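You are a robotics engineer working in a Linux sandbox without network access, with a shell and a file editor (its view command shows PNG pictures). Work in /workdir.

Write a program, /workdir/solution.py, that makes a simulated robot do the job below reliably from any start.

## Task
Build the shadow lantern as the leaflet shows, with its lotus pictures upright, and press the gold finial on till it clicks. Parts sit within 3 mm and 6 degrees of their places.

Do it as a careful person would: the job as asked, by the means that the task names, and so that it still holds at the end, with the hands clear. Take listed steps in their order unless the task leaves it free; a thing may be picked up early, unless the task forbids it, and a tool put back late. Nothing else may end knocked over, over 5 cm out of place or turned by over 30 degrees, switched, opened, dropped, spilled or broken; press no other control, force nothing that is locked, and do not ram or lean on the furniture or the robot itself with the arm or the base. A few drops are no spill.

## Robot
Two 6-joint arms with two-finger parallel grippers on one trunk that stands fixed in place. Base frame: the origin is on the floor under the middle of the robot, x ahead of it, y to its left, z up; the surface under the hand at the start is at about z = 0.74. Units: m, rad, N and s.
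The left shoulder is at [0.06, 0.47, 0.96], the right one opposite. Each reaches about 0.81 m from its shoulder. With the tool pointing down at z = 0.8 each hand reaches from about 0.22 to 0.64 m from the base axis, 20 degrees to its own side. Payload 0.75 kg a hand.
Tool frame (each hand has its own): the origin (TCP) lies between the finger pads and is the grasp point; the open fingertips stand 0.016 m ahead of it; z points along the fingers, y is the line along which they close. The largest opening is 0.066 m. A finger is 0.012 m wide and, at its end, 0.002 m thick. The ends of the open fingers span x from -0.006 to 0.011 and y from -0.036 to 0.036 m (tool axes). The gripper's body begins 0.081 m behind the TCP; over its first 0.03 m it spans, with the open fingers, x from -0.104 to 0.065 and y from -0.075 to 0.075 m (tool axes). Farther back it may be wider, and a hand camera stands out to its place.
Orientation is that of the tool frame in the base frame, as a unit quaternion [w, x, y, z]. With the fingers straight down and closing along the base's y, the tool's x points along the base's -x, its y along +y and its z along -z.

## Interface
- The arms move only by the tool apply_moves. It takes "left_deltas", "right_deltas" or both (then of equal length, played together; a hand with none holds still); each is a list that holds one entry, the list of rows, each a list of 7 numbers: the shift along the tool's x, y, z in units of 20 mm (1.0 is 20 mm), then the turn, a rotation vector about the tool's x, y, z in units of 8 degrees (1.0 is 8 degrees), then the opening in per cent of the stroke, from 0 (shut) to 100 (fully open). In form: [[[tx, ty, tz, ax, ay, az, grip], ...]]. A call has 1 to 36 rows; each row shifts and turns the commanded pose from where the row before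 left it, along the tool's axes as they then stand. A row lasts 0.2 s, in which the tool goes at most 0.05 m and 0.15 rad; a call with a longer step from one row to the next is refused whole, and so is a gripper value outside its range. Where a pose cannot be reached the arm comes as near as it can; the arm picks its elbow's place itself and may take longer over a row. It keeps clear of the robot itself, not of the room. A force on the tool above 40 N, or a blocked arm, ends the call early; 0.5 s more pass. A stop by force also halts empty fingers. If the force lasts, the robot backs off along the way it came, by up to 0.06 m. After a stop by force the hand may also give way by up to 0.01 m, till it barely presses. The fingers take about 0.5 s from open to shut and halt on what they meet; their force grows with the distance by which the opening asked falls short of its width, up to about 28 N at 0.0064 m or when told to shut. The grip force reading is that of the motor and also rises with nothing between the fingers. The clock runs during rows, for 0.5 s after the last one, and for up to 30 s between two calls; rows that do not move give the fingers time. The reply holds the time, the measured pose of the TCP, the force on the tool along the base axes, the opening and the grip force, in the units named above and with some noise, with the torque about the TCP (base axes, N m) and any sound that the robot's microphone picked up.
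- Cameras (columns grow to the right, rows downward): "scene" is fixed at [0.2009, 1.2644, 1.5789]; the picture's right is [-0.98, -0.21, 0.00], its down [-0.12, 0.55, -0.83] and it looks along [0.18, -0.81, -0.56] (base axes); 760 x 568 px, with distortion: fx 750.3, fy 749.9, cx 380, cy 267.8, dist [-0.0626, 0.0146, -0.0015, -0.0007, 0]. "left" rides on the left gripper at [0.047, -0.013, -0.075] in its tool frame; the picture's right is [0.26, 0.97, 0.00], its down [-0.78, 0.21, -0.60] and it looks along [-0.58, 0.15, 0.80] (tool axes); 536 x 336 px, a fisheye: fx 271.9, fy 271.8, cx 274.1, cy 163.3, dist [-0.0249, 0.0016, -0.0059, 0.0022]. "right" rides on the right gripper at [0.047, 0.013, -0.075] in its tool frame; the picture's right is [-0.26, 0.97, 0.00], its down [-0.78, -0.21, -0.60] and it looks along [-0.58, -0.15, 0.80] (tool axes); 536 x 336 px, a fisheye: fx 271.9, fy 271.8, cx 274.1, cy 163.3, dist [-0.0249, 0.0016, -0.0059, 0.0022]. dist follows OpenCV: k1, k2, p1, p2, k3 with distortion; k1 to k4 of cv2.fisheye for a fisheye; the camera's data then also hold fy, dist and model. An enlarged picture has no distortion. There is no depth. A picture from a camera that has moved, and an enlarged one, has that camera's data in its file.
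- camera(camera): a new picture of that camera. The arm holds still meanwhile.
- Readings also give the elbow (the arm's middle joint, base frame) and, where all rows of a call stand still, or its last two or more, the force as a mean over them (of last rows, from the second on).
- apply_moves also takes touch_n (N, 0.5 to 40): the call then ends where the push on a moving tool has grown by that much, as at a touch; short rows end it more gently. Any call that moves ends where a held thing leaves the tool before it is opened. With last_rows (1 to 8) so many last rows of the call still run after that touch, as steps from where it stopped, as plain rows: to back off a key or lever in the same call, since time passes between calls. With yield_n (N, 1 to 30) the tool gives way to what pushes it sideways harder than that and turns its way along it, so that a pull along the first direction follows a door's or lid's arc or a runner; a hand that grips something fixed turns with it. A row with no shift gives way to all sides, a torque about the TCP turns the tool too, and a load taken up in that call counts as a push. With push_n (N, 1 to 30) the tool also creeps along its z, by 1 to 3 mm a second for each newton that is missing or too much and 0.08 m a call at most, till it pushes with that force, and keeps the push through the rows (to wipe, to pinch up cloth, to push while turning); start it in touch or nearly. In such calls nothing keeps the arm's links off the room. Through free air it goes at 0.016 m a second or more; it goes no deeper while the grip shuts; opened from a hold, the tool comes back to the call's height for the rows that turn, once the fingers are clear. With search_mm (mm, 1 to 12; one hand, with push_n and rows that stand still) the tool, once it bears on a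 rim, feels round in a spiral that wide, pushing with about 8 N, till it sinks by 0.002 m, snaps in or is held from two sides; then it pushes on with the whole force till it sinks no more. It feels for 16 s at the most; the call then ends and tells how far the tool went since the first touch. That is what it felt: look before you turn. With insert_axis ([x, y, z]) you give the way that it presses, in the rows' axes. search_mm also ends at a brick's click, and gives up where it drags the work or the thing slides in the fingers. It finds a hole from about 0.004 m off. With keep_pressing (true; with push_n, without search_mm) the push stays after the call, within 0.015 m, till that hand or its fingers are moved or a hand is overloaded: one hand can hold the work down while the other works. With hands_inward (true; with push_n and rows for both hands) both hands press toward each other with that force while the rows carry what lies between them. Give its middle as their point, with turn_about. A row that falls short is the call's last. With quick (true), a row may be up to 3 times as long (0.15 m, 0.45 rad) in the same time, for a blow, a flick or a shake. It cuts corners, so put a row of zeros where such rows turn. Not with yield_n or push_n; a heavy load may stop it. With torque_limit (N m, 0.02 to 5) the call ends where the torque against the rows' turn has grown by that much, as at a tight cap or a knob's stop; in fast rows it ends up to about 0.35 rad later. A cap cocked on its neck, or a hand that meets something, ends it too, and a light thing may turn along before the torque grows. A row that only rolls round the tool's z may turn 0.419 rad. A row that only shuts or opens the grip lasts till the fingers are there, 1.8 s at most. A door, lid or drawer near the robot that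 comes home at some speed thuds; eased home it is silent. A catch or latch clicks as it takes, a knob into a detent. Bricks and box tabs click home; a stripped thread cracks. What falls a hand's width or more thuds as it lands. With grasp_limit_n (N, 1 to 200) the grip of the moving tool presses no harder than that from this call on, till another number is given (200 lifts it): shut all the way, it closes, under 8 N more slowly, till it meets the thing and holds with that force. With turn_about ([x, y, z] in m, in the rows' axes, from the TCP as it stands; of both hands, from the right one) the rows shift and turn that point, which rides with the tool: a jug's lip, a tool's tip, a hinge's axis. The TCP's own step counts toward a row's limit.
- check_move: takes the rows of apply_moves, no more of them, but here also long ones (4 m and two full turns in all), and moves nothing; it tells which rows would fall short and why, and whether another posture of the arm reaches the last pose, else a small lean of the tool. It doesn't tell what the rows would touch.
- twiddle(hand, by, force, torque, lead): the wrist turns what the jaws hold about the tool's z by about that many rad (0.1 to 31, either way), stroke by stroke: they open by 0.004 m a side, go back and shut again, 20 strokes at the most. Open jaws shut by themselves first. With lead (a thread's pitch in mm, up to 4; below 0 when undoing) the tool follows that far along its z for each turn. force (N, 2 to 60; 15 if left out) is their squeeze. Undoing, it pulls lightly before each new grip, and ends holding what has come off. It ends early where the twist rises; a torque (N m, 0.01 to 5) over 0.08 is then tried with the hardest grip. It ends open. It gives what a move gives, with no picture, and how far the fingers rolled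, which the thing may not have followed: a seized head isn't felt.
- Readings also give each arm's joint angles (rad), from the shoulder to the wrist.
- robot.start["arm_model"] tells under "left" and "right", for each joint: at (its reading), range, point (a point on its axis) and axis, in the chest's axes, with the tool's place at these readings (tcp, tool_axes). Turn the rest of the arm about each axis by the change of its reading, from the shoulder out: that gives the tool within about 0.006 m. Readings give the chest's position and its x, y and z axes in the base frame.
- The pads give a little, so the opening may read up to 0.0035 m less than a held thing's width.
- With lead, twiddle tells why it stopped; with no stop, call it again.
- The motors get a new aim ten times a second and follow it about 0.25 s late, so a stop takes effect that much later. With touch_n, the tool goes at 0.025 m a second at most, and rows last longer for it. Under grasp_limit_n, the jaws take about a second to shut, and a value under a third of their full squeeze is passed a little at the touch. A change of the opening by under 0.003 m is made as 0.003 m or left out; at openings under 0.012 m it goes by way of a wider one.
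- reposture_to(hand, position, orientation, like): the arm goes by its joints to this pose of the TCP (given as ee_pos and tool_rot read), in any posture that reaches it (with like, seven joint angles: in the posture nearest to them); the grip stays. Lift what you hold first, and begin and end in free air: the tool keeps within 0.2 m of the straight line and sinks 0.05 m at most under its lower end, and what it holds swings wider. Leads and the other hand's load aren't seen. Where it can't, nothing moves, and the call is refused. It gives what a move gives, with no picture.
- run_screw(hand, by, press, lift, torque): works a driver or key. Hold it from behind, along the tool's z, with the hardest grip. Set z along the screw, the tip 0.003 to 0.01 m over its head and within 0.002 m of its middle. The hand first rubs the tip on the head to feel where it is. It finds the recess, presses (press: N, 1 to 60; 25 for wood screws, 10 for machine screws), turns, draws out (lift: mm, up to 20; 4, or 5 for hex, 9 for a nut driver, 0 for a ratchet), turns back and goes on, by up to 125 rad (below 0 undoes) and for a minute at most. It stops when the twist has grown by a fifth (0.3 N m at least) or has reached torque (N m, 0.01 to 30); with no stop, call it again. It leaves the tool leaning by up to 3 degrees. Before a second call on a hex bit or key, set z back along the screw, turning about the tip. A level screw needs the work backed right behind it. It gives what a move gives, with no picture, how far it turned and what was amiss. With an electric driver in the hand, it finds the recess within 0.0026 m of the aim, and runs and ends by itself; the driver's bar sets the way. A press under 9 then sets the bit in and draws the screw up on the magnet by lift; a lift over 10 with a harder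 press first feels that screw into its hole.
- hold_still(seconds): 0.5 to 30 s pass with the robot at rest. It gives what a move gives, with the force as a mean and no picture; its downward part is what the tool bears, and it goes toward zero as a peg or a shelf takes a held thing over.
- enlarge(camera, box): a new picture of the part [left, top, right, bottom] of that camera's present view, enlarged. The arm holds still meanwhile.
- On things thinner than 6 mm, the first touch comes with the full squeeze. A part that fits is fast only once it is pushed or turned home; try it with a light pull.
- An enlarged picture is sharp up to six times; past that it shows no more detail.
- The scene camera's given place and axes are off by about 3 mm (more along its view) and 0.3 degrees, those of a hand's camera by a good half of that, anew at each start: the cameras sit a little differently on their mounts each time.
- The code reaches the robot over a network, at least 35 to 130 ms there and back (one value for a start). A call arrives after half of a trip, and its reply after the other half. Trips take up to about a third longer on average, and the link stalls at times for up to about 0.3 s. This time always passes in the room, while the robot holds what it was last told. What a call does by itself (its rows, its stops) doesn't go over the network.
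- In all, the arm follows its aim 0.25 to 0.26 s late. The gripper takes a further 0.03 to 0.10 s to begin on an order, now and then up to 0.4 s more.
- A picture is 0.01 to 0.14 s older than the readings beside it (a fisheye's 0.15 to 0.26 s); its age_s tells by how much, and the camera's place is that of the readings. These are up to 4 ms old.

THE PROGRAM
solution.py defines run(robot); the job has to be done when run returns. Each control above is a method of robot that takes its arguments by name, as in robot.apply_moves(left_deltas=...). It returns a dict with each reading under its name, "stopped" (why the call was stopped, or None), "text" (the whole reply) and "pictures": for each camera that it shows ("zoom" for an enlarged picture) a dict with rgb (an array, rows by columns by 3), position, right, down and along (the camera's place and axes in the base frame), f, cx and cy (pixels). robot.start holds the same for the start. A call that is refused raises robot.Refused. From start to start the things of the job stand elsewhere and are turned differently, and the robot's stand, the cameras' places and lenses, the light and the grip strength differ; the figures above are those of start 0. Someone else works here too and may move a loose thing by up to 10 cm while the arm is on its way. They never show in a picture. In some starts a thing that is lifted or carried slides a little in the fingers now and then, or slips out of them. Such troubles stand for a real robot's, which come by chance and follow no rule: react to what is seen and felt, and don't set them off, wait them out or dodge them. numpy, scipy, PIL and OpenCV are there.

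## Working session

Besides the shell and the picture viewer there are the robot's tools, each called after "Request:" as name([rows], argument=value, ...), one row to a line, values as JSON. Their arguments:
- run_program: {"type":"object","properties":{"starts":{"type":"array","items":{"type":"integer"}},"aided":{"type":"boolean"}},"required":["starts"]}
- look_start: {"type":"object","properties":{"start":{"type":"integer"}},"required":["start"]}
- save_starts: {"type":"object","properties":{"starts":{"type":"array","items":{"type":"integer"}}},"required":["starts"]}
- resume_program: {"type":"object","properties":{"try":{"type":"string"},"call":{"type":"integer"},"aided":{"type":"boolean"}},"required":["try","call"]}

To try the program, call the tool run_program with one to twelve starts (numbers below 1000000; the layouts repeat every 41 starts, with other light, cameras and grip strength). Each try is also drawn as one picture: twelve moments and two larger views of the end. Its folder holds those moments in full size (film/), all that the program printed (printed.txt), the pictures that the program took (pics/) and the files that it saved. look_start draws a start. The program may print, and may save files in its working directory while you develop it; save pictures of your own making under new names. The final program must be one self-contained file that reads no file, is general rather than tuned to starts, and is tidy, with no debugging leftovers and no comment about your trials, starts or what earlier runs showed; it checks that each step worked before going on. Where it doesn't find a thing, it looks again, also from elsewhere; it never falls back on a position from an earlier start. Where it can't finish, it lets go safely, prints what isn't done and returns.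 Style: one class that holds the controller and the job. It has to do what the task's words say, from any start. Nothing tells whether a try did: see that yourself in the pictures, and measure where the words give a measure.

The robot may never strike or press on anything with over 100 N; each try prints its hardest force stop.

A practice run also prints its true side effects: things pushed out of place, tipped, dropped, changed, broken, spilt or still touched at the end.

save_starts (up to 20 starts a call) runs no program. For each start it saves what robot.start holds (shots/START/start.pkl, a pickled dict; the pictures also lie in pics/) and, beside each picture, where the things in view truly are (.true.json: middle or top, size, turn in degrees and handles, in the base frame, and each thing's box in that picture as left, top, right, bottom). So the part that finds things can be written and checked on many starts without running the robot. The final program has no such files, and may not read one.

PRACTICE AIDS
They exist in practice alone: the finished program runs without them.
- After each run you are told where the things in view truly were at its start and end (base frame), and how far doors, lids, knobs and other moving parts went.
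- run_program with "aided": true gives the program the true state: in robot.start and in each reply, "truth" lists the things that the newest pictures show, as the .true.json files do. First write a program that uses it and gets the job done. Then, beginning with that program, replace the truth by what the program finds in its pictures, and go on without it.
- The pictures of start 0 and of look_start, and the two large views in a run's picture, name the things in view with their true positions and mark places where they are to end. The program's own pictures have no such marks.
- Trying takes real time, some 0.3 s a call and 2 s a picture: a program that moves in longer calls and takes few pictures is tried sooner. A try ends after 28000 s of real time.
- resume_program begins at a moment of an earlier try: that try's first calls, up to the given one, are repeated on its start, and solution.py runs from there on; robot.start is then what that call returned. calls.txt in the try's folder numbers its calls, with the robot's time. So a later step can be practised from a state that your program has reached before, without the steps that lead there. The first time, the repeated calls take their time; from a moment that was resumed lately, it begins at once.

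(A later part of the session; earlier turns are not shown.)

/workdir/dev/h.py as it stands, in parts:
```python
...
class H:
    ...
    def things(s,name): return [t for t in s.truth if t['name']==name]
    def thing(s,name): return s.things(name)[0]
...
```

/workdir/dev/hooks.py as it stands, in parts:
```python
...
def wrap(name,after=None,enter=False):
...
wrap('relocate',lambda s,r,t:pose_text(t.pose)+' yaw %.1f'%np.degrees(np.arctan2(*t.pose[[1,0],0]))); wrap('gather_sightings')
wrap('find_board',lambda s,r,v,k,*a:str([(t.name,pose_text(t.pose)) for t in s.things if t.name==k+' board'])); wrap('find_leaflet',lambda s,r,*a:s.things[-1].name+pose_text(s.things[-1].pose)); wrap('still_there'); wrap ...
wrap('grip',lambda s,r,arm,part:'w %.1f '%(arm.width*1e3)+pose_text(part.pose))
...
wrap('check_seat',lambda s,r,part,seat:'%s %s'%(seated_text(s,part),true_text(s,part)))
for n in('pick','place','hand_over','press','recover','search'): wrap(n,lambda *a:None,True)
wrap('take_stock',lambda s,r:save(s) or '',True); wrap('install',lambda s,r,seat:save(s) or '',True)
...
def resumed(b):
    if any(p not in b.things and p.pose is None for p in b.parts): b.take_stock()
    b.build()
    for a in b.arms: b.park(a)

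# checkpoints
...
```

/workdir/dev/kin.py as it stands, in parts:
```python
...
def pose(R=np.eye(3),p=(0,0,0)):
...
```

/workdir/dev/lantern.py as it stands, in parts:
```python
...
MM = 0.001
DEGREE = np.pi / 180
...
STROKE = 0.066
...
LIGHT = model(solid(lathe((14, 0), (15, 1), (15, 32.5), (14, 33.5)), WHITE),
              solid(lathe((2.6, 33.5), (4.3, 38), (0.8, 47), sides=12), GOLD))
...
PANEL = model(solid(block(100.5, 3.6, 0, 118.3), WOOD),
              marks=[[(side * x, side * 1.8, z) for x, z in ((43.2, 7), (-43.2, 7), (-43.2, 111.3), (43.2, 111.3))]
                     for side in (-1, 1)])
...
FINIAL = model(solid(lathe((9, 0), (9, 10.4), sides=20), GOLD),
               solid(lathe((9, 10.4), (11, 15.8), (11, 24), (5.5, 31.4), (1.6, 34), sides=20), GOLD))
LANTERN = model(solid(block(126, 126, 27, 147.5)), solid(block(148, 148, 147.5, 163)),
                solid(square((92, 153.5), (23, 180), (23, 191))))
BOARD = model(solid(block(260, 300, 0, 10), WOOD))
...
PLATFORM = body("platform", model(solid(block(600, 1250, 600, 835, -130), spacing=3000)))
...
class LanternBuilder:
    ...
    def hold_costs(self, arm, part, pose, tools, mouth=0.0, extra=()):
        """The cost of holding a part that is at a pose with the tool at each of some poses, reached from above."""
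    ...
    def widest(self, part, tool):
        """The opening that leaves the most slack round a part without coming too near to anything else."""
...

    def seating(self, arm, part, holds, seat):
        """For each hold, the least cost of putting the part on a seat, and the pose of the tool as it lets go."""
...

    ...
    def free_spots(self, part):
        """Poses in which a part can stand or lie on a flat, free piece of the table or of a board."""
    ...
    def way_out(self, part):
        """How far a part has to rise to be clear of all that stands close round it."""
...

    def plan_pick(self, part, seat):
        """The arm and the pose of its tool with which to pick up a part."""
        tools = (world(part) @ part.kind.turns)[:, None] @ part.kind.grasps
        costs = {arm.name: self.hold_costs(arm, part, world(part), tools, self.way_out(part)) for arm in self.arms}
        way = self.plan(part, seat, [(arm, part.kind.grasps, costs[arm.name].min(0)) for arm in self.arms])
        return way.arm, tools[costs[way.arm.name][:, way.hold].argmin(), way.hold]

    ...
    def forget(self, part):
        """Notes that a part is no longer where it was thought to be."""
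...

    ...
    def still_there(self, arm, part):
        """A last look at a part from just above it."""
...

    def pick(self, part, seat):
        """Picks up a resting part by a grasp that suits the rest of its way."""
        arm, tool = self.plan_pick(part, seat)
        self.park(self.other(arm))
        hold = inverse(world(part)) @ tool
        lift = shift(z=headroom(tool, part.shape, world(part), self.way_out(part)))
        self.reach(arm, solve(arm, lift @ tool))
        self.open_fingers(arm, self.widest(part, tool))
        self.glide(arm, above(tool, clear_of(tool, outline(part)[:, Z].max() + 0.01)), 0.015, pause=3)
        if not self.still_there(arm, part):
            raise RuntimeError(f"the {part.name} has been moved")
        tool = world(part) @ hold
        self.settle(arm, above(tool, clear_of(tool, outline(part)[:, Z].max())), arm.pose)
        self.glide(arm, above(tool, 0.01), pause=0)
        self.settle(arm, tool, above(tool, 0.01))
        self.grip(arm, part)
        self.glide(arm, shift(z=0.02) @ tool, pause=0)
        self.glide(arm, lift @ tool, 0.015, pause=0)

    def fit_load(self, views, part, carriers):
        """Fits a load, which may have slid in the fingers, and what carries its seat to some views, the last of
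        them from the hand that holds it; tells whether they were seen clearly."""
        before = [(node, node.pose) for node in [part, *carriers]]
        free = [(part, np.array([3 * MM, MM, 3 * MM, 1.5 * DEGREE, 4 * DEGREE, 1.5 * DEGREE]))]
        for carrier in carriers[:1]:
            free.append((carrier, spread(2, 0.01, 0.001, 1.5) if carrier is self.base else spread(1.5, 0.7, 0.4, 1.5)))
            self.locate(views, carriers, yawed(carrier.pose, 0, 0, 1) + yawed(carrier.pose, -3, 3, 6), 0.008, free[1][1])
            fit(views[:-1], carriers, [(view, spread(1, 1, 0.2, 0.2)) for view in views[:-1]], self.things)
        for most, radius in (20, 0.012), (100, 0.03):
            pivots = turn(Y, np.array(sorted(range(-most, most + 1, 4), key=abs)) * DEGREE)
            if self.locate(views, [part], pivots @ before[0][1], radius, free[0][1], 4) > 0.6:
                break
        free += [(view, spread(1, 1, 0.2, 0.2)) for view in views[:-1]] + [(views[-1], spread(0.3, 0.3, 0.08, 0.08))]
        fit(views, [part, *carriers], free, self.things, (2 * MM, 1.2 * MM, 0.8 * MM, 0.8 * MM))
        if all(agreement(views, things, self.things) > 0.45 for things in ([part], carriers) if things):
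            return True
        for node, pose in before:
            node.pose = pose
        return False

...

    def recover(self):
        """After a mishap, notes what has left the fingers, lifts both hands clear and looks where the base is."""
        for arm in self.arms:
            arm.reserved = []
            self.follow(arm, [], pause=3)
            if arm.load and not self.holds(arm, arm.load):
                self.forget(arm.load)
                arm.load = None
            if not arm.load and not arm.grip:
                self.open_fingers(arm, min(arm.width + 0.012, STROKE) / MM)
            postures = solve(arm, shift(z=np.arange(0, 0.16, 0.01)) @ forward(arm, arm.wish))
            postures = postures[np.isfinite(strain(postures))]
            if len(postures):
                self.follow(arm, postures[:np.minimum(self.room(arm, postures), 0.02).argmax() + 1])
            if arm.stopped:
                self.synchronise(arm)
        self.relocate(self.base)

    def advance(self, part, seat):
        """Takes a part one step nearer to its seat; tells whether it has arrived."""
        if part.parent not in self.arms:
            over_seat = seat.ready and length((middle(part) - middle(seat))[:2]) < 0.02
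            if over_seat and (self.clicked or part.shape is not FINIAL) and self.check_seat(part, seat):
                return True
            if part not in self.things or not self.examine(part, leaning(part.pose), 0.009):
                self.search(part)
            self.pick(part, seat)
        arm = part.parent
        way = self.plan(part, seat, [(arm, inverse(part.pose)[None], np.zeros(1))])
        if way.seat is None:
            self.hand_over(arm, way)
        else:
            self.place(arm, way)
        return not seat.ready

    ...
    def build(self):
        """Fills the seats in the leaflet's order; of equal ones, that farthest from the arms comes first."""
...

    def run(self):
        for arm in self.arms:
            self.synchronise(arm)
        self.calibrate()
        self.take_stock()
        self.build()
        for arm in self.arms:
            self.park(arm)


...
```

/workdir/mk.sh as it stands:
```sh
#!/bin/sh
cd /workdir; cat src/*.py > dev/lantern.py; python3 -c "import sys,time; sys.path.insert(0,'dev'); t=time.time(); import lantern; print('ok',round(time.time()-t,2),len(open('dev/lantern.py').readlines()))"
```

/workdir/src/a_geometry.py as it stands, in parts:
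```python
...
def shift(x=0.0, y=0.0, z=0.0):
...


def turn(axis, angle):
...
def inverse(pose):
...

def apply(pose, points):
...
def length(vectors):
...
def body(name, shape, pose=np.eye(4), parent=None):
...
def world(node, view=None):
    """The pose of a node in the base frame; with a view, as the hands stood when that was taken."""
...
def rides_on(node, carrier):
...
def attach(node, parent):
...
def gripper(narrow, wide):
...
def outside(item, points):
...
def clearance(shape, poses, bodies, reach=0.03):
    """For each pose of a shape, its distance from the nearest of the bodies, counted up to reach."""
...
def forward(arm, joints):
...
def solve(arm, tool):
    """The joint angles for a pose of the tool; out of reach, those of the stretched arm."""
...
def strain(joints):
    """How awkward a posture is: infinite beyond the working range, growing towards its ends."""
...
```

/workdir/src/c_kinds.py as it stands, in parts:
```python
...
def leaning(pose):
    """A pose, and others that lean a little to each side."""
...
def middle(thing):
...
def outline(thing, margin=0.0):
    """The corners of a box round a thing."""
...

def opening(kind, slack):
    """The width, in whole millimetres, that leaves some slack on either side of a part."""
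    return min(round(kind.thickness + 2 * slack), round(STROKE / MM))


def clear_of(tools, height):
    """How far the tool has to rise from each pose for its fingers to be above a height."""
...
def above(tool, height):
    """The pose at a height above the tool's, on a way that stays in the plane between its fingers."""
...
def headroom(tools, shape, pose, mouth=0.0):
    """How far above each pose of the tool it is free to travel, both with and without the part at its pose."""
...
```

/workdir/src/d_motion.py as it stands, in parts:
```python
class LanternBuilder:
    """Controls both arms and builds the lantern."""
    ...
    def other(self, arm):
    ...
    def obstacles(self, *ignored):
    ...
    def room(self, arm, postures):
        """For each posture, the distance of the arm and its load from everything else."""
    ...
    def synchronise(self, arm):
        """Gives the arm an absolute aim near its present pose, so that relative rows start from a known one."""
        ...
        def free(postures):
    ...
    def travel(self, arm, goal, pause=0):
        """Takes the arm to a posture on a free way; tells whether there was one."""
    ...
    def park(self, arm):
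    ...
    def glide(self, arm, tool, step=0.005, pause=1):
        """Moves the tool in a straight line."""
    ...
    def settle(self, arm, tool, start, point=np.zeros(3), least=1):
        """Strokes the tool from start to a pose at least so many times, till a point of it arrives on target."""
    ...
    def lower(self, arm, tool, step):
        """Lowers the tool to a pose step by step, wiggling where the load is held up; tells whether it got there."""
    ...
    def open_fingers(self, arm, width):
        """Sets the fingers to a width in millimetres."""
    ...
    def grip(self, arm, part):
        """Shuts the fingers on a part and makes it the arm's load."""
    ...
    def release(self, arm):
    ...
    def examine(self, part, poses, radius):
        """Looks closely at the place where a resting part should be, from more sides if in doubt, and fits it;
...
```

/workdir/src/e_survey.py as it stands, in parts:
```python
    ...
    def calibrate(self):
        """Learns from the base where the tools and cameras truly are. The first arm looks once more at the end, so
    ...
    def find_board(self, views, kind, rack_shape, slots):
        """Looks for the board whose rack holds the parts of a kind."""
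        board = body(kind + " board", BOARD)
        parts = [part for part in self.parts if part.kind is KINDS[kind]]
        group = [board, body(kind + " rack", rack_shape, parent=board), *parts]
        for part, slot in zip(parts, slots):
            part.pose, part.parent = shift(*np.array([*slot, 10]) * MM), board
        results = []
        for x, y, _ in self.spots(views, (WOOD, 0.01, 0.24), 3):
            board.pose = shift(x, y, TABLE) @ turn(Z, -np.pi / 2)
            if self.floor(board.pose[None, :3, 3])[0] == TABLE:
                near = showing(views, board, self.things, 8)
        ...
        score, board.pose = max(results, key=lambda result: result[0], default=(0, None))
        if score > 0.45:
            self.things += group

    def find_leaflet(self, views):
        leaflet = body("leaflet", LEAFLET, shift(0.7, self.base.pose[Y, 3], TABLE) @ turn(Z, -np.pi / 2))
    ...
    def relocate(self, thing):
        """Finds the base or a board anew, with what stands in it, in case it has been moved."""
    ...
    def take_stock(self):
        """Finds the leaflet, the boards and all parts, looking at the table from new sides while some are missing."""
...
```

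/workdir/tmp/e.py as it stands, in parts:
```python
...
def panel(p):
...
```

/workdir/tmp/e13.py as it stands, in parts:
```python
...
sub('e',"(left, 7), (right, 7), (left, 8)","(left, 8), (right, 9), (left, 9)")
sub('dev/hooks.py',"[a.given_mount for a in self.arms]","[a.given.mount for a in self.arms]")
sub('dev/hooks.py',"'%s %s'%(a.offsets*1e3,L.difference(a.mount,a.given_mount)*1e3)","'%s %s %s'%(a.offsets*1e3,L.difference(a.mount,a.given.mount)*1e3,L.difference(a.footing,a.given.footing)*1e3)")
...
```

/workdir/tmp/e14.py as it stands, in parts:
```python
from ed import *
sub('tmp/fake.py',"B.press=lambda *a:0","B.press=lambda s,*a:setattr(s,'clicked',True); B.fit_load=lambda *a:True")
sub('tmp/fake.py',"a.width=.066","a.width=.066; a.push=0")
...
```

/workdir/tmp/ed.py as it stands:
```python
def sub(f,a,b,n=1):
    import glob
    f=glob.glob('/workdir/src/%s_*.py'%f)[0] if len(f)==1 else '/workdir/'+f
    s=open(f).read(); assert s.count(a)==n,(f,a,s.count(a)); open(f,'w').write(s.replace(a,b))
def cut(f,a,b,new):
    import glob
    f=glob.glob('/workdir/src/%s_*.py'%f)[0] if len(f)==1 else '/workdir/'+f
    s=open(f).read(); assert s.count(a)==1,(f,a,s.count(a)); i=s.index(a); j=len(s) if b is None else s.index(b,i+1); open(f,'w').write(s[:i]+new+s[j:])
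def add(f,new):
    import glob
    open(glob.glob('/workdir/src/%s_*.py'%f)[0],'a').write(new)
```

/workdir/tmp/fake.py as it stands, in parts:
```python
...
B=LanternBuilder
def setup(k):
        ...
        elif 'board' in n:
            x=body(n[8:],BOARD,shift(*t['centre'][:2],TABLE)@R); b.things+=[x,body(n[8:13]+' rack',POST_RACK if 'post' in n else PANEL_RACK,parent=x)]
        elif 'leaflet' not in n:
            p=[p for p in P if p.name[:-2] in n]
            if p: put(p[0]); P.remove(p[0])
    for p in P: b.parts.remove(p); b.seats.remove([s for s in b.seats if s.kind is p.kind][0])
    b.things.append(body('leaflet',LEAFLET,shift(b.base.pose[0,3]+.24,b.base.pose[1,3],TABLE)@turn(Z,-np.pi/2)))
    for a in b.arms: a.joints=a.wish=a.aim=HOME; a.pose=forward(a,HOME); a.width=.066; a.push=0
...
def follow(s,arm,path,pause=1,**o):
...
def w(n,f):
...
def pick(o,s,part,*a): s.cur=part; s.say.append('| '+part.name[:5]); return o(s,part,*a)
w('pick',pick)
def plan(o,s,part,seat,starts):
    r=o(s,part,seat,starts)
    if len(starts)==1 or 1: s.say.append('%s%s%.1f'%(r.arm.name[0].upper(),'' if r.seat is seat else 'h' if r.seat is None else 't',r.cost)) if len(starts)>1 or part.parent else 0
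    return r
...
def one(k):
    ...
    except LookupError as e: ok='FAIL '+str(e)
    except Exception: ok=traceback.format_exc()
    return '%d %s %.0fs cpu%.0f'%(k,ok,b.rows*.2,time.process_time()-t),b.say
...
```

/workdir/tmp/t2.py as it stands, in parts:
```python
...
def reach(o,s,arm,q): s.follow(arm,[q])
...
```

```bash
cd /workdir/tmp; cat off.py; export OMP_NUM_THREADS=1; time python3 t2.py
```

```text
import sys,glob,pickle,time; sys.path.insert(0,'/workdir/dev')
from lantern import *
import lantern as L
np.set_printoptions(precision=1,suppress=True,linewidth=220)
ST=pickle.load(open('/workdir/shots/0/start.pkl','rb'))
def load(d,i,b):
    m=pickle.load(open('%s/v/%03d.pkl'%(d,i),'rb')); rgb=cv2.imread('%s/v/%03d.png'%(d,i))[...,::-1]
    for a in b.arms:
        a.__dict__.update(m['arms'][a.name]); a.pose=forward(a,a.joints); a.wish=a.joints
    arm=b.arms[m['arm']=='right']
    b.robot=Record(enlarge=lambda **k:{'pictures':{'zoom':dict(m,rgb=rgb)}})
    v=b.enlarge(arm,0,0,1); v.pose=m['pose']; v.name='v%d'%i; v.meta=m; return v
def builder(): return LanternBuilder(Record(start=ST))
def truth(d):
    t=pickle.load(open(d+'/sight.pkl','rb')); b=[x for x in t[3] if x['name']=='lantern base'][0]
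    Bt=shift(*b['centre'][:2],TABLE)@turn(Z,np.radians(b['yaw'])); M=t[2]@inverse(Bt)
    if M[0,0]<0: M=t[2]@turn(Z,np.pi)@inverse(Bt)
    out=[dict(x,at=apply(M,np.array(x['centre']))[0]) for x in t[3]]
    return t[2],out
def overlay(v,things,scene,reach=MM,scale=1):
    im=cv2.resize(v.image[...,::-1].copy(),None,fx=scale,fy=scale,interpolation=cv2.INTER_CUBIC)
    for e in matches([v],things,scene,reach):
        ok=(e.weights>.3)&(np.abs(e.offsets)<np.maximum(1,.4*MM*e.scale))
        for p,o,t in zip(e.pixels,ok,e.telling): cv2.circle(im,tuple(np.round(((p+.5)*scale-.5)*8).astype(int).tolist()),8,((0,255,0) if o else (255,0,255)) if t else ((255,255,0) if o else (128,0,128)),-1,cv2.LINE_AA,3)
    return im
def grid(ims,cols,out='/workdir/tmp/m.png',size=None):
    if size: ims=[cv2.resize(i,(size,size),interpolation=cv2.INTER_AREA) for i in ims]
    ims=ims+[ims[0]*0]*(-len(ims)%cols); cv2.imwrite(out,np.vstack([np.hstack(ims[i:i+cols]) for i in range(0,len(ims),cols)]))

SHAPES={'base':BASE,'leaflet':LEAFLET,'post board':BOARD,'panel board':BOARD,'post rack':POST_RACK,'panel rack':PANEL_RACK}
def scene_of(b,v):
    """rebuilds b.things as they were at view v"""
    P={p.name:p for p in b.parts}; P['base']=b.base; b.things=[]
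    for n,T,par in v.meta['things']:
        t=P.get(n) or body(n,SHAPES[n]); t.pose=T; t.parent=None; b.things.append(t)
    P.update({t.name:t for t in b.things}); P.update({a.name:a for a in b.arms})
    for n,T,par in v.meta['things']:
        if par: attach(P[n],P[par])
    return P
def true_of(v,part):
    ts=[t for t in v.meta['truth'] or [] if part.name[:-2] in t['name'] and 'board' not in t['name']]
    return min(ts,key=lambda t:length(t['centre']-middle(part))) if ts else None
0 ok 508s cpu4
1 ok 509s cpu8| finia Lt5.5 Lt4.5 
2 ok 483s cpu3
3 ok 500s cpu3
4 ok 492s cpu3
5 ok 494s cpu4
6 ok 532s cpu7| tea l Rt3.5 Rt3.2 
7 ok 536s cpu7| tea l Rt4.6 Rt4.5 | drum Rt6.3 Rt2.4 | panel R4.2 R3.3 
8 ok 498s cpu3
9 ok 511s cpu4| panel Rh4.1 Rh3.4 L1.4 | panel R4.5 R3.6 
10 ok 533s cpu10| tea l Rt3.4 Rt3.3 | tea l L4.9 L4.5 
11 ok 521s cpu10| tea l Rt5.3 Rt7.4 | tea l R4.6 R2.8 
12 ok 550s cpu14| tea l Lt7.1 Lt5.1 | tea l Rt6.6 Rt5.8 
13 ok 538s cpu9| tea l Lt5.0 Lt4.6 | panel Rh6.6 Rh5.9 L4.2 
14 FAIL None 469s cpu4
15 FAIL None 30s cpu2| tea l R5.0 R4.4 
16 ok 535s cpu6| tea l Lt6.2 Lt5.7 | panel Rh5.2 Rh4.6 L2.8 
17 ok 534s cpu8| tea l Rt6.4 Rt6.3 | tea l R4.1 R2.9 
18 FAIL None 31s cpu1
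19 FAIL None 468s cpu4
20 ok 511s cpu7| finia Lt5.4 Lt4.3 
21 ok 507s cpu6| finia Lt8.4 Lt4.7 
22 ok 494s cpu3| panel R4.1 R3.1 
23 ok 545s cpu9| tea l Rt6.1 Rt5.0 | finia Lt8.2 Lt5.9 
24 ok 523s cpu6| finia Lt5.0 Lt4.2 | panel Rh4.2 Rh3.6 L2.2 
25 ok 496s cpu3
26 ok 550s cpu7| tea l Rt4.2 Rt5.3 
28 ok 510s cpu3
   tea light 1 [ 627. -201.  755.] axis [-1.0, -0.0, 0.0] near [('panel 3', 53), ('panel 4', 50), ('panel board', 19), ('panel rack', 45), ('leaflet', 61)]
     left reach 0 clear 11 both 0 best gap -1000.0 pick 0 seat 10
     right reach 62 clear 11 both 0 best gap -0.5 pick 0 seat 0
   tea light 2 [ 628. -113.  764.] axis [0.0, 0.0, 1.0] near [('panel board', 39), ('panel rack', 65), ('leaflet', 6)]
     left reach 0 clear 18 both 0 best gap -1000.0 pick 0 seat 10
     right reach 33 clear 18 both 0 best gap -0.7 pick 0 seat 0
   finial 1 [356. 175. 753.] axis [-0.91, -0.13, -0.39] near [('base', 54), ('post 4', 68), ('post board', 4), ('post  rack', 58)]
     left reach 130 clear 0 both 0 best gap -0.0 pick 0 seat 14
     right reach 5 clear 0 both 0 best gap -1.1 pick 0 seat 12
   finial 1 [202. -55. 751.] axis [-0.52, 0.86, 0.0] near [('panel board', 13)]
     left reach 148 clear 0 both 0 best gap -0.3 pick 0 seat 14
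     right reach 114 clear 0 both 0 best gap 0.5 pick 0 seat 10
29 ok 497s cpu3
real	1m22.133s
user	2m39.320s
sys	0m1.234s
```

```bash
cd /workdir/tmp; cat > t3.py <<'E'
from fake import *
def G(depths,holds,step,sw):
    return np.array([turn(Z,s*DEGREE)@shift(0,0,z*MM)@turn(Y,np.pi+t*DEGREE)@turn(Z,f)@shift(-3*MM,0,-d*MM) for d in depths for z in holds for t in np.arange(0,136,step) for s in sw for f in (0,np.pi)]),[(d,z,t,s,f) for d in depths for z in holds for t in np.arange(0,136,step) for s in sw for f in (0,1)]
for k,name,at in (14,'finial',None),(19,'finial',None),(15,'tea light',627),(18,'tea light',628),(21,'finial',None),(23,'finial',None):
    b=setup(k); lf=b.things[-1]; lf.pose[0,3]+=.02
    part=[p for p in b.parts if p.name.startswith(name) and (at is None or abs(middle(p)[0]*1e3-at)<3)][0]
    H,lab=G((10,12.5),(19.5,) if name=='finial' else (10,18,26),7.5,(0,7.5))
    t0=time.time()
    for arm in b.arms:
        tools=(world(part)@part.kind.turns)[:,None]@H
        c=b.hold_costs(arm,part,world(part),tools,b.way_out(part))
        o=np.argsort(c.ravel())[:4]; flat=tools.reshape(-1,4,4); hand=gripper(part.kind.thickness,opening(part.kind,3))
        print(k,arm.name,np.isfinite(c).sum(),[(round(c.ravel()[i],1),lab[i%len(H)],'gap %.1f'%(clearance(hand,flat[[i]],b.obstacles(part))[0]*1e3),'y_z %.2f'%flat[i,2,1]) for i in o if np.isfinite(c.ravel()[i])])
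    print('  t',time.time()-t0)
    if name!='finial':
        board=[t for t in b.things if t.name=='panel board'][0]; P=board.pose
        for p in b.parts:
            if 'panel' in p.name: attach(p,board)
        for d in 20,30,40:
            board.pose=P@shift(y=-d*MM); tools=(world(part)@part.kind.turns)[:,None]@part.kind.grasps
            print('   drag',d,[round(b.hold_costs(arm,part,world(part),tools,b.way_out(part)).min(),1) for arm in b.arms])
E
OMP_NUM_THREADS=1 python3 t3.py 2>&1 | sed 's/np.float64//g'
```

```text
14 left 2 [((4.5), (12.5, 19.5, (97.5), 7.5, 0), 'gap 1.3', 'y_z -0.38'), ((5.5), (12.5, 19.5, (105.0), 7.5, 0), 'gap 1.0', 'y_z -0.38')]
14 right 4 [((3.3), (12.5, 19.5, (105.0), 0, 0), 'gap 2.1', 'y_z -0.26'), ((3.6), (12.5, 19.5, (112.5), 0, 0), 'gap 1.6', 'y_z -0.26'), ((4.4), (12.5, 19.5, (97.5), 7.5, 0), 'gap 1.3', 'y_z -0.38'), ((4.6), (12.5, 19.5, (105.0), 7.5, 0), 'gap 1.0', 'y_z -0.38')]
  t 0.5972697734832764
19 left 31 [((3.2), (12.5, 19.5, (112.5), 0, 0), 'gap 1.9', 'y_z 0.24'), ((3.2), (12.5, 19.5, (105.0), 0, 1), 'gap 2.0', 'y_z -0.24'), ((3.3), (12.5, 19.5, (120.0), 7.5, 0), 'gap 2.9', 'y_z 0.35'), ((3.3), (12.5, 19.5, (112.5), 7.5, 0), 'gap 2.8', 'y_z 0.35')]
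19 right 0 []
  t 0.44640684127807617
15 left 0 []
15 right 9 [((2.6), (10, 10, (75.0), 7.5, 0), 'gap 3.8', 'y_z 0.13'), ((2.8), (12.5, 10, (75.0), 7.5, 0), 'gap 3.2', 'y_z 0.13'), ((3.4), (12.5, 10, (75.0), 0, 0), 'gap 2.5', 'y_z 0.26'), ((3.5), (12.5, 18, (82.5), 0, 0), 'gap 5.5', 'y_z 0.26')]
  t 0.7503080368041992
   drag 20 [(inf), (1.1)]
   drag 30 [(inf), (1.1)]
   drag 40 [(inf), (1.1)]
18 left 0 []
18 right 0 []
  t 0.41377711296081543
   drag 20 [(inf), (2.3)]
   drag 30 [(inf), (0.6)]
   drag 40 [(inf), (0.6)]
21 left 19 [((0.5), (12.5, 19.5, (90.0), 0, 0), 'gap 7.5', 'y_z 0.00'), ((0.9), (12.5, 19.5, (97.5), 0, 0), 'gap 7.1', 'y_z 0.00'), ((0.9), (10, 19.5, (90.0), 0, 0), 'gap 5.0', 'y_z 0.00'), ((1.3), (12.5, 19.5, (90.0), 7.5, 0), 'gap 5.4', 'y_z 0.13')]
21 right 0 []
  t 0.5266635417938232
23 left 29 [((1.1), (12.5, 19.5, (52.5), 0, 1), 'gap 4.4', 'y_z 0.00'), ((1.2), (12.5, 19.5, (60.0), 0, 1), 'gap 3.9', 'y_z 0.00'), ((1.2), (10, 19.5, (60.0), 0, 1), 'gap 3.8', 'y_z 0.00'), ((1.4), (12.5, 19.5, (60.0), 0, 0), 'gap 4.0', 'y_z 0.00')]
23 right 0 []
  t 0.5929222106933594
```

```bash
cd /workdir/tmp; cat > e15.py <<'E'
from ed import *
sub('c','''def opening(kind, slack):''','''def makeshifts(holds):
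    """Some holds on a round part together with others that lie between them or are shallower."""
    return np.vstack([turn(Z, swivel * DEGREE) @ holds @ turn(Y, tilt * DEGREE) @ shift(z=-depth * MM)
                      for swivel, tilt, depth in product((0, 7.5), (0, 7.5), (0, 2.5))])


def opening(kind, slack):''')
cut('f','    def plan_pick(self',None,'''    def pick_options(self, part, extra=()):
        """The holds on a resting part, the poses of the tool for them, and what they cost with each arm."""
        choices = [part.kind.grasps] + [makeshifts(part.kind.grasps)] * (part.shape in (LIGHT, FINIAL))
        for holds in choices:
            tools = (world(part) @ part.kind.turns)[:, None] @ holds
            costs = np.array([self.hold_costs(arm, part, world(part), tools, self.way_out(part), extra)
                              for arm in self.arms])
            if costs.min() < 2.5:
                break
        return Record(holds=holds, tools=tools, costs=costs)

    def plan_pick(self, part, seat):
        """The arm and the pose of its tool with which to pick up a part."""
        options = self.pick_options(part)
        way = self.plan(part, seat, [(arm, options.holds, costs.min(0)) for arm, costs in zip(self.arms, options.costs)])
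        return way.arm, options.tools[options.costs[self.arms.index(way.arm), :, way.hold].argmin(), way.hold]

    def will_be_hemmed_in(self, part):
        """Whether the finished lantern would make it much harder to pick up a part."""
        now, later = (self.pick_options(part, extra).costs.min()
                      for extra in ([], [body("lantern", LANTERN, self.base.pose)]))
        return later > max(now + 0.5, 2)

    def is_screened(self, part, board, stretch):
        """Whether a part is hard to get at, but would be easy if a board were nearer by a stretch that is free."""
        now, before = self.pick_options(part).costs.min(), board.pose
        if now < 2.2 or stretch < 0.015:
            return False
        others = [thing for thing in self.things if not rides_on(thing, board)] + [PLATFORM]
        board.pose = before @ shift(y=-stretch)
        later = self.pick_options(part).costs.min()
        gaps = clearance(BOARD, np.array([before, board.pose]), others, 0.015)
        board.pose = before
        return later < now - 1 and gaps[1] > gaps[0] - 3 * MM
''')
sub('f','(part.shape in (LIGHT, FINIAL))','(part.shape.radius < 0.03)')
cut('g','    def pick(self','    def fit_load','''    def take_hold(self, arm, part, tool):
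        """Comes down on a resting part and grips it; returns the pose of the tool and the free one above it."""
        hold = inverse(world(part)) @ tool
        top = shift(z=headroom(tool, part.shape, world(part), self.way_out(part))) @ tool
        self.park(self.other(arm))
        self.reach(arm, solve(arm, top))
        self.open_fingers(arm, self.widest(part, tool))
        self.glide(arm, above(tool, clear_of(tool, outline(part)[:, Z].max() + 0.01)), 0.015, pause=3)
        if not self.still_there(arm, part):
            raise RuntimeError(f"the {part.name} has been moved")
        tool = world(part) @ hold
        self.settle(arm, above(tool, clear_of(tool, outline(part)[:, Z].max())), arm.pose)
        self.glide(arm, above(tool, 0.01), pause=0)
        self.settle(arm, tool, above(tool, 0.01))
        self.grip(arm, part)
        return tool, top

    def pick(self, part, seat):
        """Picks up a resting part by a grasp that suits the rest of its way."""
        arm, tool = self.plan_pick(part, seat)
        tool, top = self.take_hold(arm, part, tool)
        self.glide(arm, shift(z=0.02) @ tool, pause=0)
        self.glide(arm, top, 0.015, pause=0)

    def draw_board(self, panel, stretch):
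        """Slides the panel board nearer by a stretch, holding it by one of its panels."""
        board, slot = panel.parent, panel.pose
        self.locate_in_rack(panel)
        options = self.pick_options(panel)
        side, *index = np.unravel_index(options.costs.argmin(), options.costs.shape)
        arm, pull = self.arms[side], shift(*-stretch * board.pose[:3, Y])
        tool, top = self.take_hold(arm, panel, options.tools[tuple(index)])
        try:
            self.glide(arm, shift(*-0.01 * board.pose[:3, Y]) @ pull @ tool, 0.003, pause=3)
            self.glide(arm, pull @ tool, pause=2)
        finally:
            self.release(arm)
            board.pose, panel.pose, panel.parent = pull @ board.pose, slot, board
        self.glide(arm, pull @ top, 0.015)
        self.relocate(board)

    def make_room(self, part):
        """Draws the panel board a little nearer if its panels bar the way to a part behind them."""
        panels = [panel for panel in self.parts if panel.shape is PANEL and panel.parent not in (None, self.base)]
        if panels and part not in panels and length(middle(part) - middle(panels[0].parent)) < 0.35:
            board = panels[0].parent
            stretch = 0.032 - length((board.pose - board.found)[:3, 3])
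            riders = [thing for thing in self.parts if thing.parent is None and thing is not part
                      and outside(BOARD, apply(inverse(board.pose), middle(thing) * [1, 1, 0] + [0, 0, 0.745])) < 0.02]
            for rider in riders:
                attach(rider, board)
            try:
                if self.is_screened(part, board, stretch):
                    self.draw_board(min(panels, key=lambda panel: length(middle(panel) - middle(part))
                                        + 0.05 * self.pick_options(panel).costs.min()), stretch)
            finally:
                for rider in riders:
                    attach(rider, None)

''')
sub('g','        self.locate_in_rack(panel)\n','''        if not self.examine(panel, leaning(slot), 0.009):
            raise RuntimeError(f"the {panel.name} is not in its rack")
''')
sub('g','''            self.pick(part, seat)
''','''            self.make_room(part)
            self.pick(part, seat)
''')
sub('e','''        if score > 0.45:
            self.things += group
''','''        if score > 0.45:
            board.found = board.pose
            self.things += group
''')
cut('g','    def run(self)',None,'''    def put_aside(self, arm):
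        """Sets the load down on the nearest free spot that the arm can reach."""
        part = arm.load
        for spot in sorted(self.free_spots(part), key=lambda spot: length(spot[:3, 3] - middle(part))):
            costs, tools = self.seating(arm, part, inverse(part.pose)[None], Record(pose=spot, parent=None, mouth=0.0))
            top = shift(z=headroom(tools[0], part.shape, spot)) @ tools[0]
            if np.isfinite(costs[0]) and self.travel(arm, solve(arm, top)):
                self.lower(arm, tools[0], 0.015)
                self.release(arm)
                self.glide(arm, top, 0.015)
                return

    def withdraw(self):
        """Empties both hands and takes them clear of the work."""
        for arm in self.arms:
            try:
                self.lift_clear(arm)
                if arm.load:
                    self.put_aside(arm)
                self.park(arm)
            except (RuntimeError, self.robot.Refused) as mishap:
                print(f"The {arm.name} hand stays where it is, since {mishap}.")

    def run(self):
        try:
            for arm in self.arms:
                self.synchronise(arm)
            self.calibrate()
            self.take_stock()
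            self.build()
        except (LookupError, RuntimeError, self.robot.Refused) as failure:
            print(f"Giving up, since {failure}.")
        self.withdraw()
        missing = [seat.name for seat in self.seats if not seat.part]
        print("Not in place: " + ", ".join(missing) + "." if missing else "The lantern is built.")


def run(robot):
    LanternBuilder(robot).run()
''')
cut('g','    def recover(self)','    def advance','''    def lift_clear(self, arm):
        """Notes if the load has left the fingers, and lifts the hand till it is clear of all things."""
        arm.reserved = []
        self.follow(arm, [], pause=3)
        if arm.load and not self.holds(arm, arm.load):
            self.forget(arm.load)
            arm.load = None
        if not arm.load and not arm.grip:
            self.open_fingers(arm, min(arm.width + 0.012, STROKE) / MM)
        postures = solve(arm, shift(z=np.arange(0, 0.16, 0.01)) @ forward(arm, arm.wish))
        postures = postures[np.isfinite(strain(postures))]
        if len(postures):
            self.follow(arm, postures[:np.minimum(self.room(arm, postures), 0.02).argmax() + 1])
        if arm.stopped:
            self.synchronise(arm)

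    def recover(self):
        """After a mishap, lifts both hands clear and looks where the base is."""
        for arm in self.arms:
            self.lift_clear(arm)
        self.relocate(self.base)

''')
sub('tmp/fake.py',"parent=x)]\n","parent=x)]; x.found=x.pose\n")
sub('tmp/fake.py',"    for p in P: b.parts.remove","""    for p in b.parts:
        if p.shape is PANEL and p not in P: attach(p,[x for x in b.things if x.name=='panel board'][0])
    for p in P: b.parts.remove""")
sub('tmp/fake.py',"b.base.pose[0,3]+.24","b.base.pose[0,3]+.255")
sub('tmp/fake.py',"w('pick',pick)\n","""w('pick',pick)
def draw(o,s,part,*a): s.cur=part; s.say.append('| draw DT9'); return o(s,part,*a)
w('draw_board',draw); B.relocate=lambda *a:0
""")
sub('dev/hooks.py',"'press','recover',","'press','recover','draw_board','put_aside',")
sub('dev/hooks.py',"wrap('will_be_hemmed_in')","wrap('will_be_hemmed_in'); wrap('is_screened'); wrap('pick_options',lambda s,r,*a:'%d holds %s'%(len(r.holds),r.costs.min((1,2))) if r.costs.min()>2 or len(r.holds)>100 else None)")
sub('dev/hooks.py',"""    for a in b.arms: b.park(a)
""","""    b.withdraw()
""")
E
python3 e15.py && ../mk.sh && OMP_NUM_THREADS=1 python3 t2.py 14 15 18 19 21 23 1 7 11 12 13 16 17 10 26
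```

```text
ok 0.36 1729
14 Traceback (most recent call last):
  File "/workdir/tmp/fake.py", line 55, in one
    try: b.build()
         ~~~~~~~^^
  File "/workdir/dev/lantern.py", line 1689, in build
    self.install(seat)
    ~~~~~~~~~~~~^^^^^^
  File "/workdir/dev/lantern.py", line 1669, in install
    if self.advance(part, seat):
       ~~~~~~~~~~~~^^^^^^^^^^^^
  File "/workdir/dev/lantern.py", line 1648, in advance
    self.make_room(part)
    ~~~~~~~~~~~~~~^^^^^^
  File "/workdir/dev/lantern.py", line 1478, in make_room
    if self.is_screened(part, board, stretch):
       ~~~~~~~~~~~~~~~~^^^^^^^^^^^^^^^^^^^^^^
  File "/workdir/dev/lantern.py", line 1385, in is_screened
    now, before = self.pick_options(part).costs.min(), board.pose
                  ~~~~~~~~~~~~~~~~~^^^^^^
  File "/workdir/dev/lantern.py", line 1362, in pick_options
    choices = [part.kind.grasps] + [makeshifts(part.kind.grasps)] * (part.shape.radius < 0.03)
                                   ~~~~~~~~~~~~~~~~~~~~~~~~~~~~~~~^~~~~~~~~~~~~~~~~~~~~~~~~~~~
TypeError: can't multiply sequence by non-int of type 'numpy.bool'
 0s cpu0
15 Traceback (most recent call last):
  File "/workdir/tmp/fake.py", line 55, in one
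    try: b.build()
         ~~~~~~~^^
  File "/workdir/dev/lantern.py", line 1689, in build
    self.install(seat)
    ~~~~~~~~~~~~^^^^^^
  File "/workdir/dev/lantern.py", line 1669, in install
    if self.advance(part, seat):
       ~~~~~~~~~~~~^^^^^^^^^^^^
  File "/workdir/dev/lantern.py", line 1648, in advance
    self.make_room(part)
    ~~~~~~~~~~~~~~^^^^^^
  File "/workdir/dev/lantern.py", line 1478, in make_room
    if self.is_screened(part, board, stretch):
       ~~~~~~~~~~~~~~~~^^^^^^^^^^^^^^^^^^^^^^
  File "/workdir/dev/lantern.py", line 1385, in is_screened
    now, before = self.pick_options(part).costs.min(), board.pose
                  ~~~~~~~~~~~~~~~~~^^^^^^
  File "/workdir/dev/lantern.py", line 1362, in pick_options
    choices = [part.kind.grasps] + [makeshifts(part.kind.grasps)] * (part.shape.radius < 0.03)
                                   ~~~~~~~~~~~~~~~~~~~~~~~~~~~~~~~^~~~~~~~~~~~~~~~~~~~~~~~~~~~
TypeError: can't multiply sequence by non-int of type 'numpy.bool'
 0s cpu0
18 Traceback (most recent call last):
  File "/workdir/tmp/fake.py", line 55, in one
    try: b.build()
         ~~~~~~~^^
  File "/workdir/dev/lantern.py", line 1689, in build
    self.install(seat)
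    ~~~~~~~~~~~~^^^^^^
  File "/workdir/dev/lantern.py", line 1669, in install
    if self.advance(part, seat):
       ~~~~~~~~~~~~^^^^^^^^^^^^
  File "/workdir/dev/lantern.py", line 1648, in advance
    self.make_room(part)
    ~~~~~~~~~~~~~~^^^^^^
  File "/workdir/dev/lantern.py", line 1478, in make_room
    if self.is_screened(part, board, stretch):
       ~~~~~~~~~~~~~~~~^^^^^^^^^^^^^^^^^^^^^^
  File "/workdir/dev/lantern.py", line 1385, in is_screened
    now, before = self.pick_options(part).costs.min(), board.pose
                  ~~~~~~~~~~~~~~~~~^^^^^^
  File "/workdir/dev/lantern.py", line 1362, in pick_options
    choices = [part.kind.grasps] + [makeshifts(part.kind.grasps)] * (part.shape.radius < 0.03)
                                   ~~~~~~~~~~~~~~~~~~~~~~~~~~~~~~~^~~~~~~~~~~~~~~~~~~~~~~~~~~~
TypeError: can't multiply sequence by non-int of type 'numpy.bool'
 0s cpu0
19 Traceback (most recent call last):
  File "/workdir/tmp/fake.py", line 55, in one
    try: b.build()
         ~~~~~~~^^
  File "/workdir/dev/lantern.py", line 1689, in build
    self.install(seat)
    ~~~~~~~~~~~~^^^^^^
  File "/workdir/dev/lantern.py", line 1669, in install
    if self.advance(part, seat):
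       ~~~~~~~~~~~~^^^^^^^^^^^^
  File "/workdir/dev/lantern.py", line 1648, in advance
    self.make_room(part)
    ~~~~~~~~~~~~~~^^^^^^
  File "/workdir/dev/lantern.py", line 1478, in make_room
    if self.is_screened(part, board, stretch):
       ~~~~~~~~~~~~~~~~^^^^^^^^^^^^^^^^^^^^^^
  File "/workdir/dev/lantern.py", line 1385, in is_screened
    now, before = self.pick_options(part).costs.min(), board.pose
                  ~~~~~~~~~~~~~~~~~^^^^^^
  File "/workdir/dev/lantern.py", line 1362, in pick_options
    choices = [part.kind.grasps] + [makeshifts(part.kind.grasps)] * (part.shape.radius < 0.03)
                                   ~~~~~~~~~~~~~~~~~~~~~~~~~~~~~~~^~~~~~~~~~~~~~~~~~~~~~~~~~~~
TypeError: can't multiply sequence by non-int of type 'numpy.bool'
 0s cpu0
21 Traceback (most recent call last):
  File "/workdir/tmp/fake.py", line 55, in one
    try: b.build()
         ~~~~~~~^^
  File "/workdir/dev/lantern.py", line 1689, in build
    self.install(seat)
    ~~~~~~~~~~~~^^^^^^
  File "/workdir/dev/lantern.py", line 1669, in install
    if self.advance(part, seat):
       ~~~~~~~~~~~~^^^^^^^^^^^^
  File "/workdir/dev/lantern.py", line 1648, in advance
    self.make_room(part)
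    ~~~~~~~~~~~~~~^^^^^^
  File "/workdir/dev/lantern.py", line 1478, in make_room
    if self.is_screened(part, board, stretch):
       ~~~~~~~~~~~~~~~~^^^^^^^^^^^^^^^^^^^^^^
  File "/workdir/dev/lantern.py", line 1385, in is_screened
    now, before = self.pick_options(part).costs.min(), board.pose
                  ~~~~~~~~~~~~~~~~~^^^^^^
  File "/workdir/dev/lantern.py", line 1362, in pick_options
    choices = [part.kind.grasps] + [makeshifts(part.kind.grasps)] * (part.shape.radius < 0.03)
                                   ~~~~~~~~~~~~~~~~~~~~~~~~~~~~~~~^~~~~~~~~~~~~~~~~~~~~~~~~~~~
TypeError: can't multiply sequence by non-int of type 'numpy.bool'
 0s cpu0
23 Traceback (most recent call last):
  File "/workdir/tmp/fake.py", line 55, in one
    try: b.build()
         ~~~~~~~^^
  File "/workdir/dev/lantern.py", line 1689, in build
    self.install(seat)
    ~~~~~~~~~~~~^^^^^^
  File "/workdir/dev/lantern.py", line 1669, in install
    if self.advance(part, seat):
       ~~~~~~~~~~~~^^^^^^^^^^^^
  File "/workdir/dev/lantern.py", line 1648, in advance
    self.make_room(part)
    ~~~~~~~~~~~~~~^^^^^^
  File "/workdir/dev/lantern.py", line 1478, in make_room
    if self.is_screened(part, board, stretch):
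       ~~~~~~~~~~~~~~~~^^^^^^^^^^^^^^^^^^^^^^
  File "/workdir/dev/lantern.py", line 1385, in is_screened
    now, before = self.pick_options(part).costs.min(), board.pose
                  ~~~~~~~~~~~~~~~~~^^^^^^
  File "/workdir/dev/lantern.py", line 1362, in pick_options
    choices = [part.kind.grasps] + [makeshifts(part.kind.grasps)] * (part.shape.radius < 0.03)
                                   ~~~~~~~~~~~~~~~~~~~~~~~~~~~~~~~^~~~~~~~~~~~~~~~~~~~~~~~~~~~
TypeError: can't multiply sequence by non-int of type 'numpy.bool'
 0s cpu0
1 Traceback (most recent call last):
  File "/workdir/tmp/fake.py", line 55, in one
    try: b.build()
         ~~~~~~~^^
  File "/workdir/dev/lantern.py", line 1689, in build
    self.install(seat)
    ~~~~~~~~~~~~^^^^^^
  File "/workdir/dev/lantern.py", line 1669, in install
    if self.advance(part, seat):
       ~~~~~~~~~~~~^^^^^^^^^^^^
  File "/workdir/dev/lantern.py", line 1648, in advance
    self.make_room(part)
    ~~~~~~~~~~~~~~^^^^^^
  File "/workdir/dev/lantern.py", line 1478, in make_room
    if self.is_screened(part, board, stretch):
       ~~~~~~~~~~~~~~~~^^^^^^^^^^^^^^^^^^^^^^
  File "/workdir/dev/lantern.py", line 1385, in is_screened
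    now, before = self.pick_options(part).costs.min(), board.pose
                  ~~~~~~~~~~~~~~~~~^^^^^^
  File "/workdir/dev/lantern.py", line 1362, in pick_options
    choices = [part.kind.grasps] + [makeshifts(part.kind.grasps)] * (part.shape.radius < 0.03)
                                   ~~~~~~~~~~~~~~~~~~~~~~~~~~~~~~~^~~~~~~~~~~~~~~~~~~~~~~~~~~~
TypeError: can't multiply sequence by non-int of type 'numpy.bool'
 0s cpu0multiprocessing.pool.RemoteTraceback: 
"""
Traceback (most recent call last):
  File "/workdir/tmp/fake.py", line 54, in one
    t=time.process_time(); b=setup(k); ok='ok'
                             ~~~~~^^^
  File "/workdir/tmp/fake.py", line 17, in setup
    if p.shape is PANEL and p not in P: attach(p,[x for x in b.things if x.name=='panel board'][0])
                                                 ~~~~~~~~~~~~~~~~~~~~~~~~~~~~~~~~~~~~~~~~~~~~~~^^^
IndexError: list index out of range
"""

The above exception was the direct cause of the following exception:

Traceback (most recent call last):
  File "/workdir/tmp/t2.py", line 19, in <module>
    for h,s in Pool(2).imap(one,[int(k) for k in sys.argv[1:]] or list(TR)):
               ~~~~~~~~~~~~^^^^^^^^^^^^^^^^^^^^^^^^^^^^^^^^^^^^^^^^^^^^^^^^
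IndexError: list index out of range
```

```bash
cd /workdir/tmp; cat > e16.py <<'E'
from ed import *
sub('f','''        choices = [part.kind.grasps] + [makeshifts(part.kind.grasps)] * (part.shape.radius < 0.03)
        for holds in choices:
''','''        for holds in part.kind.grasps, makeshifts(part.kind.grasps):
''')
sub('f','if costs.min() < 2.5:','if costs.min() < 2.5 or part.shape.radius > 0.03:')
sub('tmp/fake.py',"attach(p,[x for x in b.things if x.name=='panel board'][0])","attach(p,([x for x in b.things if x.name=='panel board']+[None])[0])")
sub('tmp/fake.py',"ok=traceback.format_exc()","ok=traceback.format_exc()[-330:]")
E
python3 e16.py && ../mk.sh && OMP_NUM_THREADS=1 python3 t2.py 14 15 18 19 21 23 1 7 11 12 13 16 17 10 26 2>&1 | head -50
```

```text
ok 0.76 1728
14 ok 499s cpu19| finia R5.4 R1.2
15 ok 549s cpu9| tea l R5.0 R4.4 | draw DT9 | tea l Rt6.1 Rt5.0 
18 ok 537s cpu5| draw DT9 | tea l Rt4.1 Rt3.4 
19 ok 522s cpu13| finia Lt7.1 Lt4.0 
21 ok 507s cpu7| finia Lt5.7 Lt4.7 
23 ok 544s cpu11| tea l Rt6.1 Rt5.0 | finia Lt8.2 Lt5.9 
1 ok 483s cpu10| finia R5.2 R1.2
7 ok 536s cpu7| tea l Rt4.6 Rt4.5 | drum Rt6.3 Rt2.4 | panel R4.2 R3.3 
11 ok 521s cpu11| tea l Rt5.3 Rt7.4 | tea l R4.6 R2.8 
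12 ok 550s cpu14| tea l Lt7.1 Lt5.1 | tea l Rt6.6 Rt5.8 
13 ok 538s cpu10| tea l Lt5.0 Lt4.6 | panel Rh6.6 Rh5.9 L4.2 
16 ok 535s cpu7| tea l Lt6.2 Lt5.7 | panel Rh5.2 Rh4.6 L2.8 
17 ok 534s cpu8| tea l Rt6.4 Rt6.3 | tea l R4.1 R2.9 
10 ok 533s cpu11| tea l Rt3.4 Rt3.3 | tea l L4.9 L4.5 
26 ok 550s cpu7| tea l Rt4.2 Rt5.3 
```

```bash
free -m; df -h /workdir | tail -1; du -sh /workdir/runs; cd /workdir; cp -r src tmp/src_033
```

```text
               total        used        free      shared  buff/cache   available
Mem:            3984         375        3510          13         346        3609
Swap:              0           0           0
/dev/vda        252G  6.0G   76G   8% /
4.5G	/workdir/runs
```

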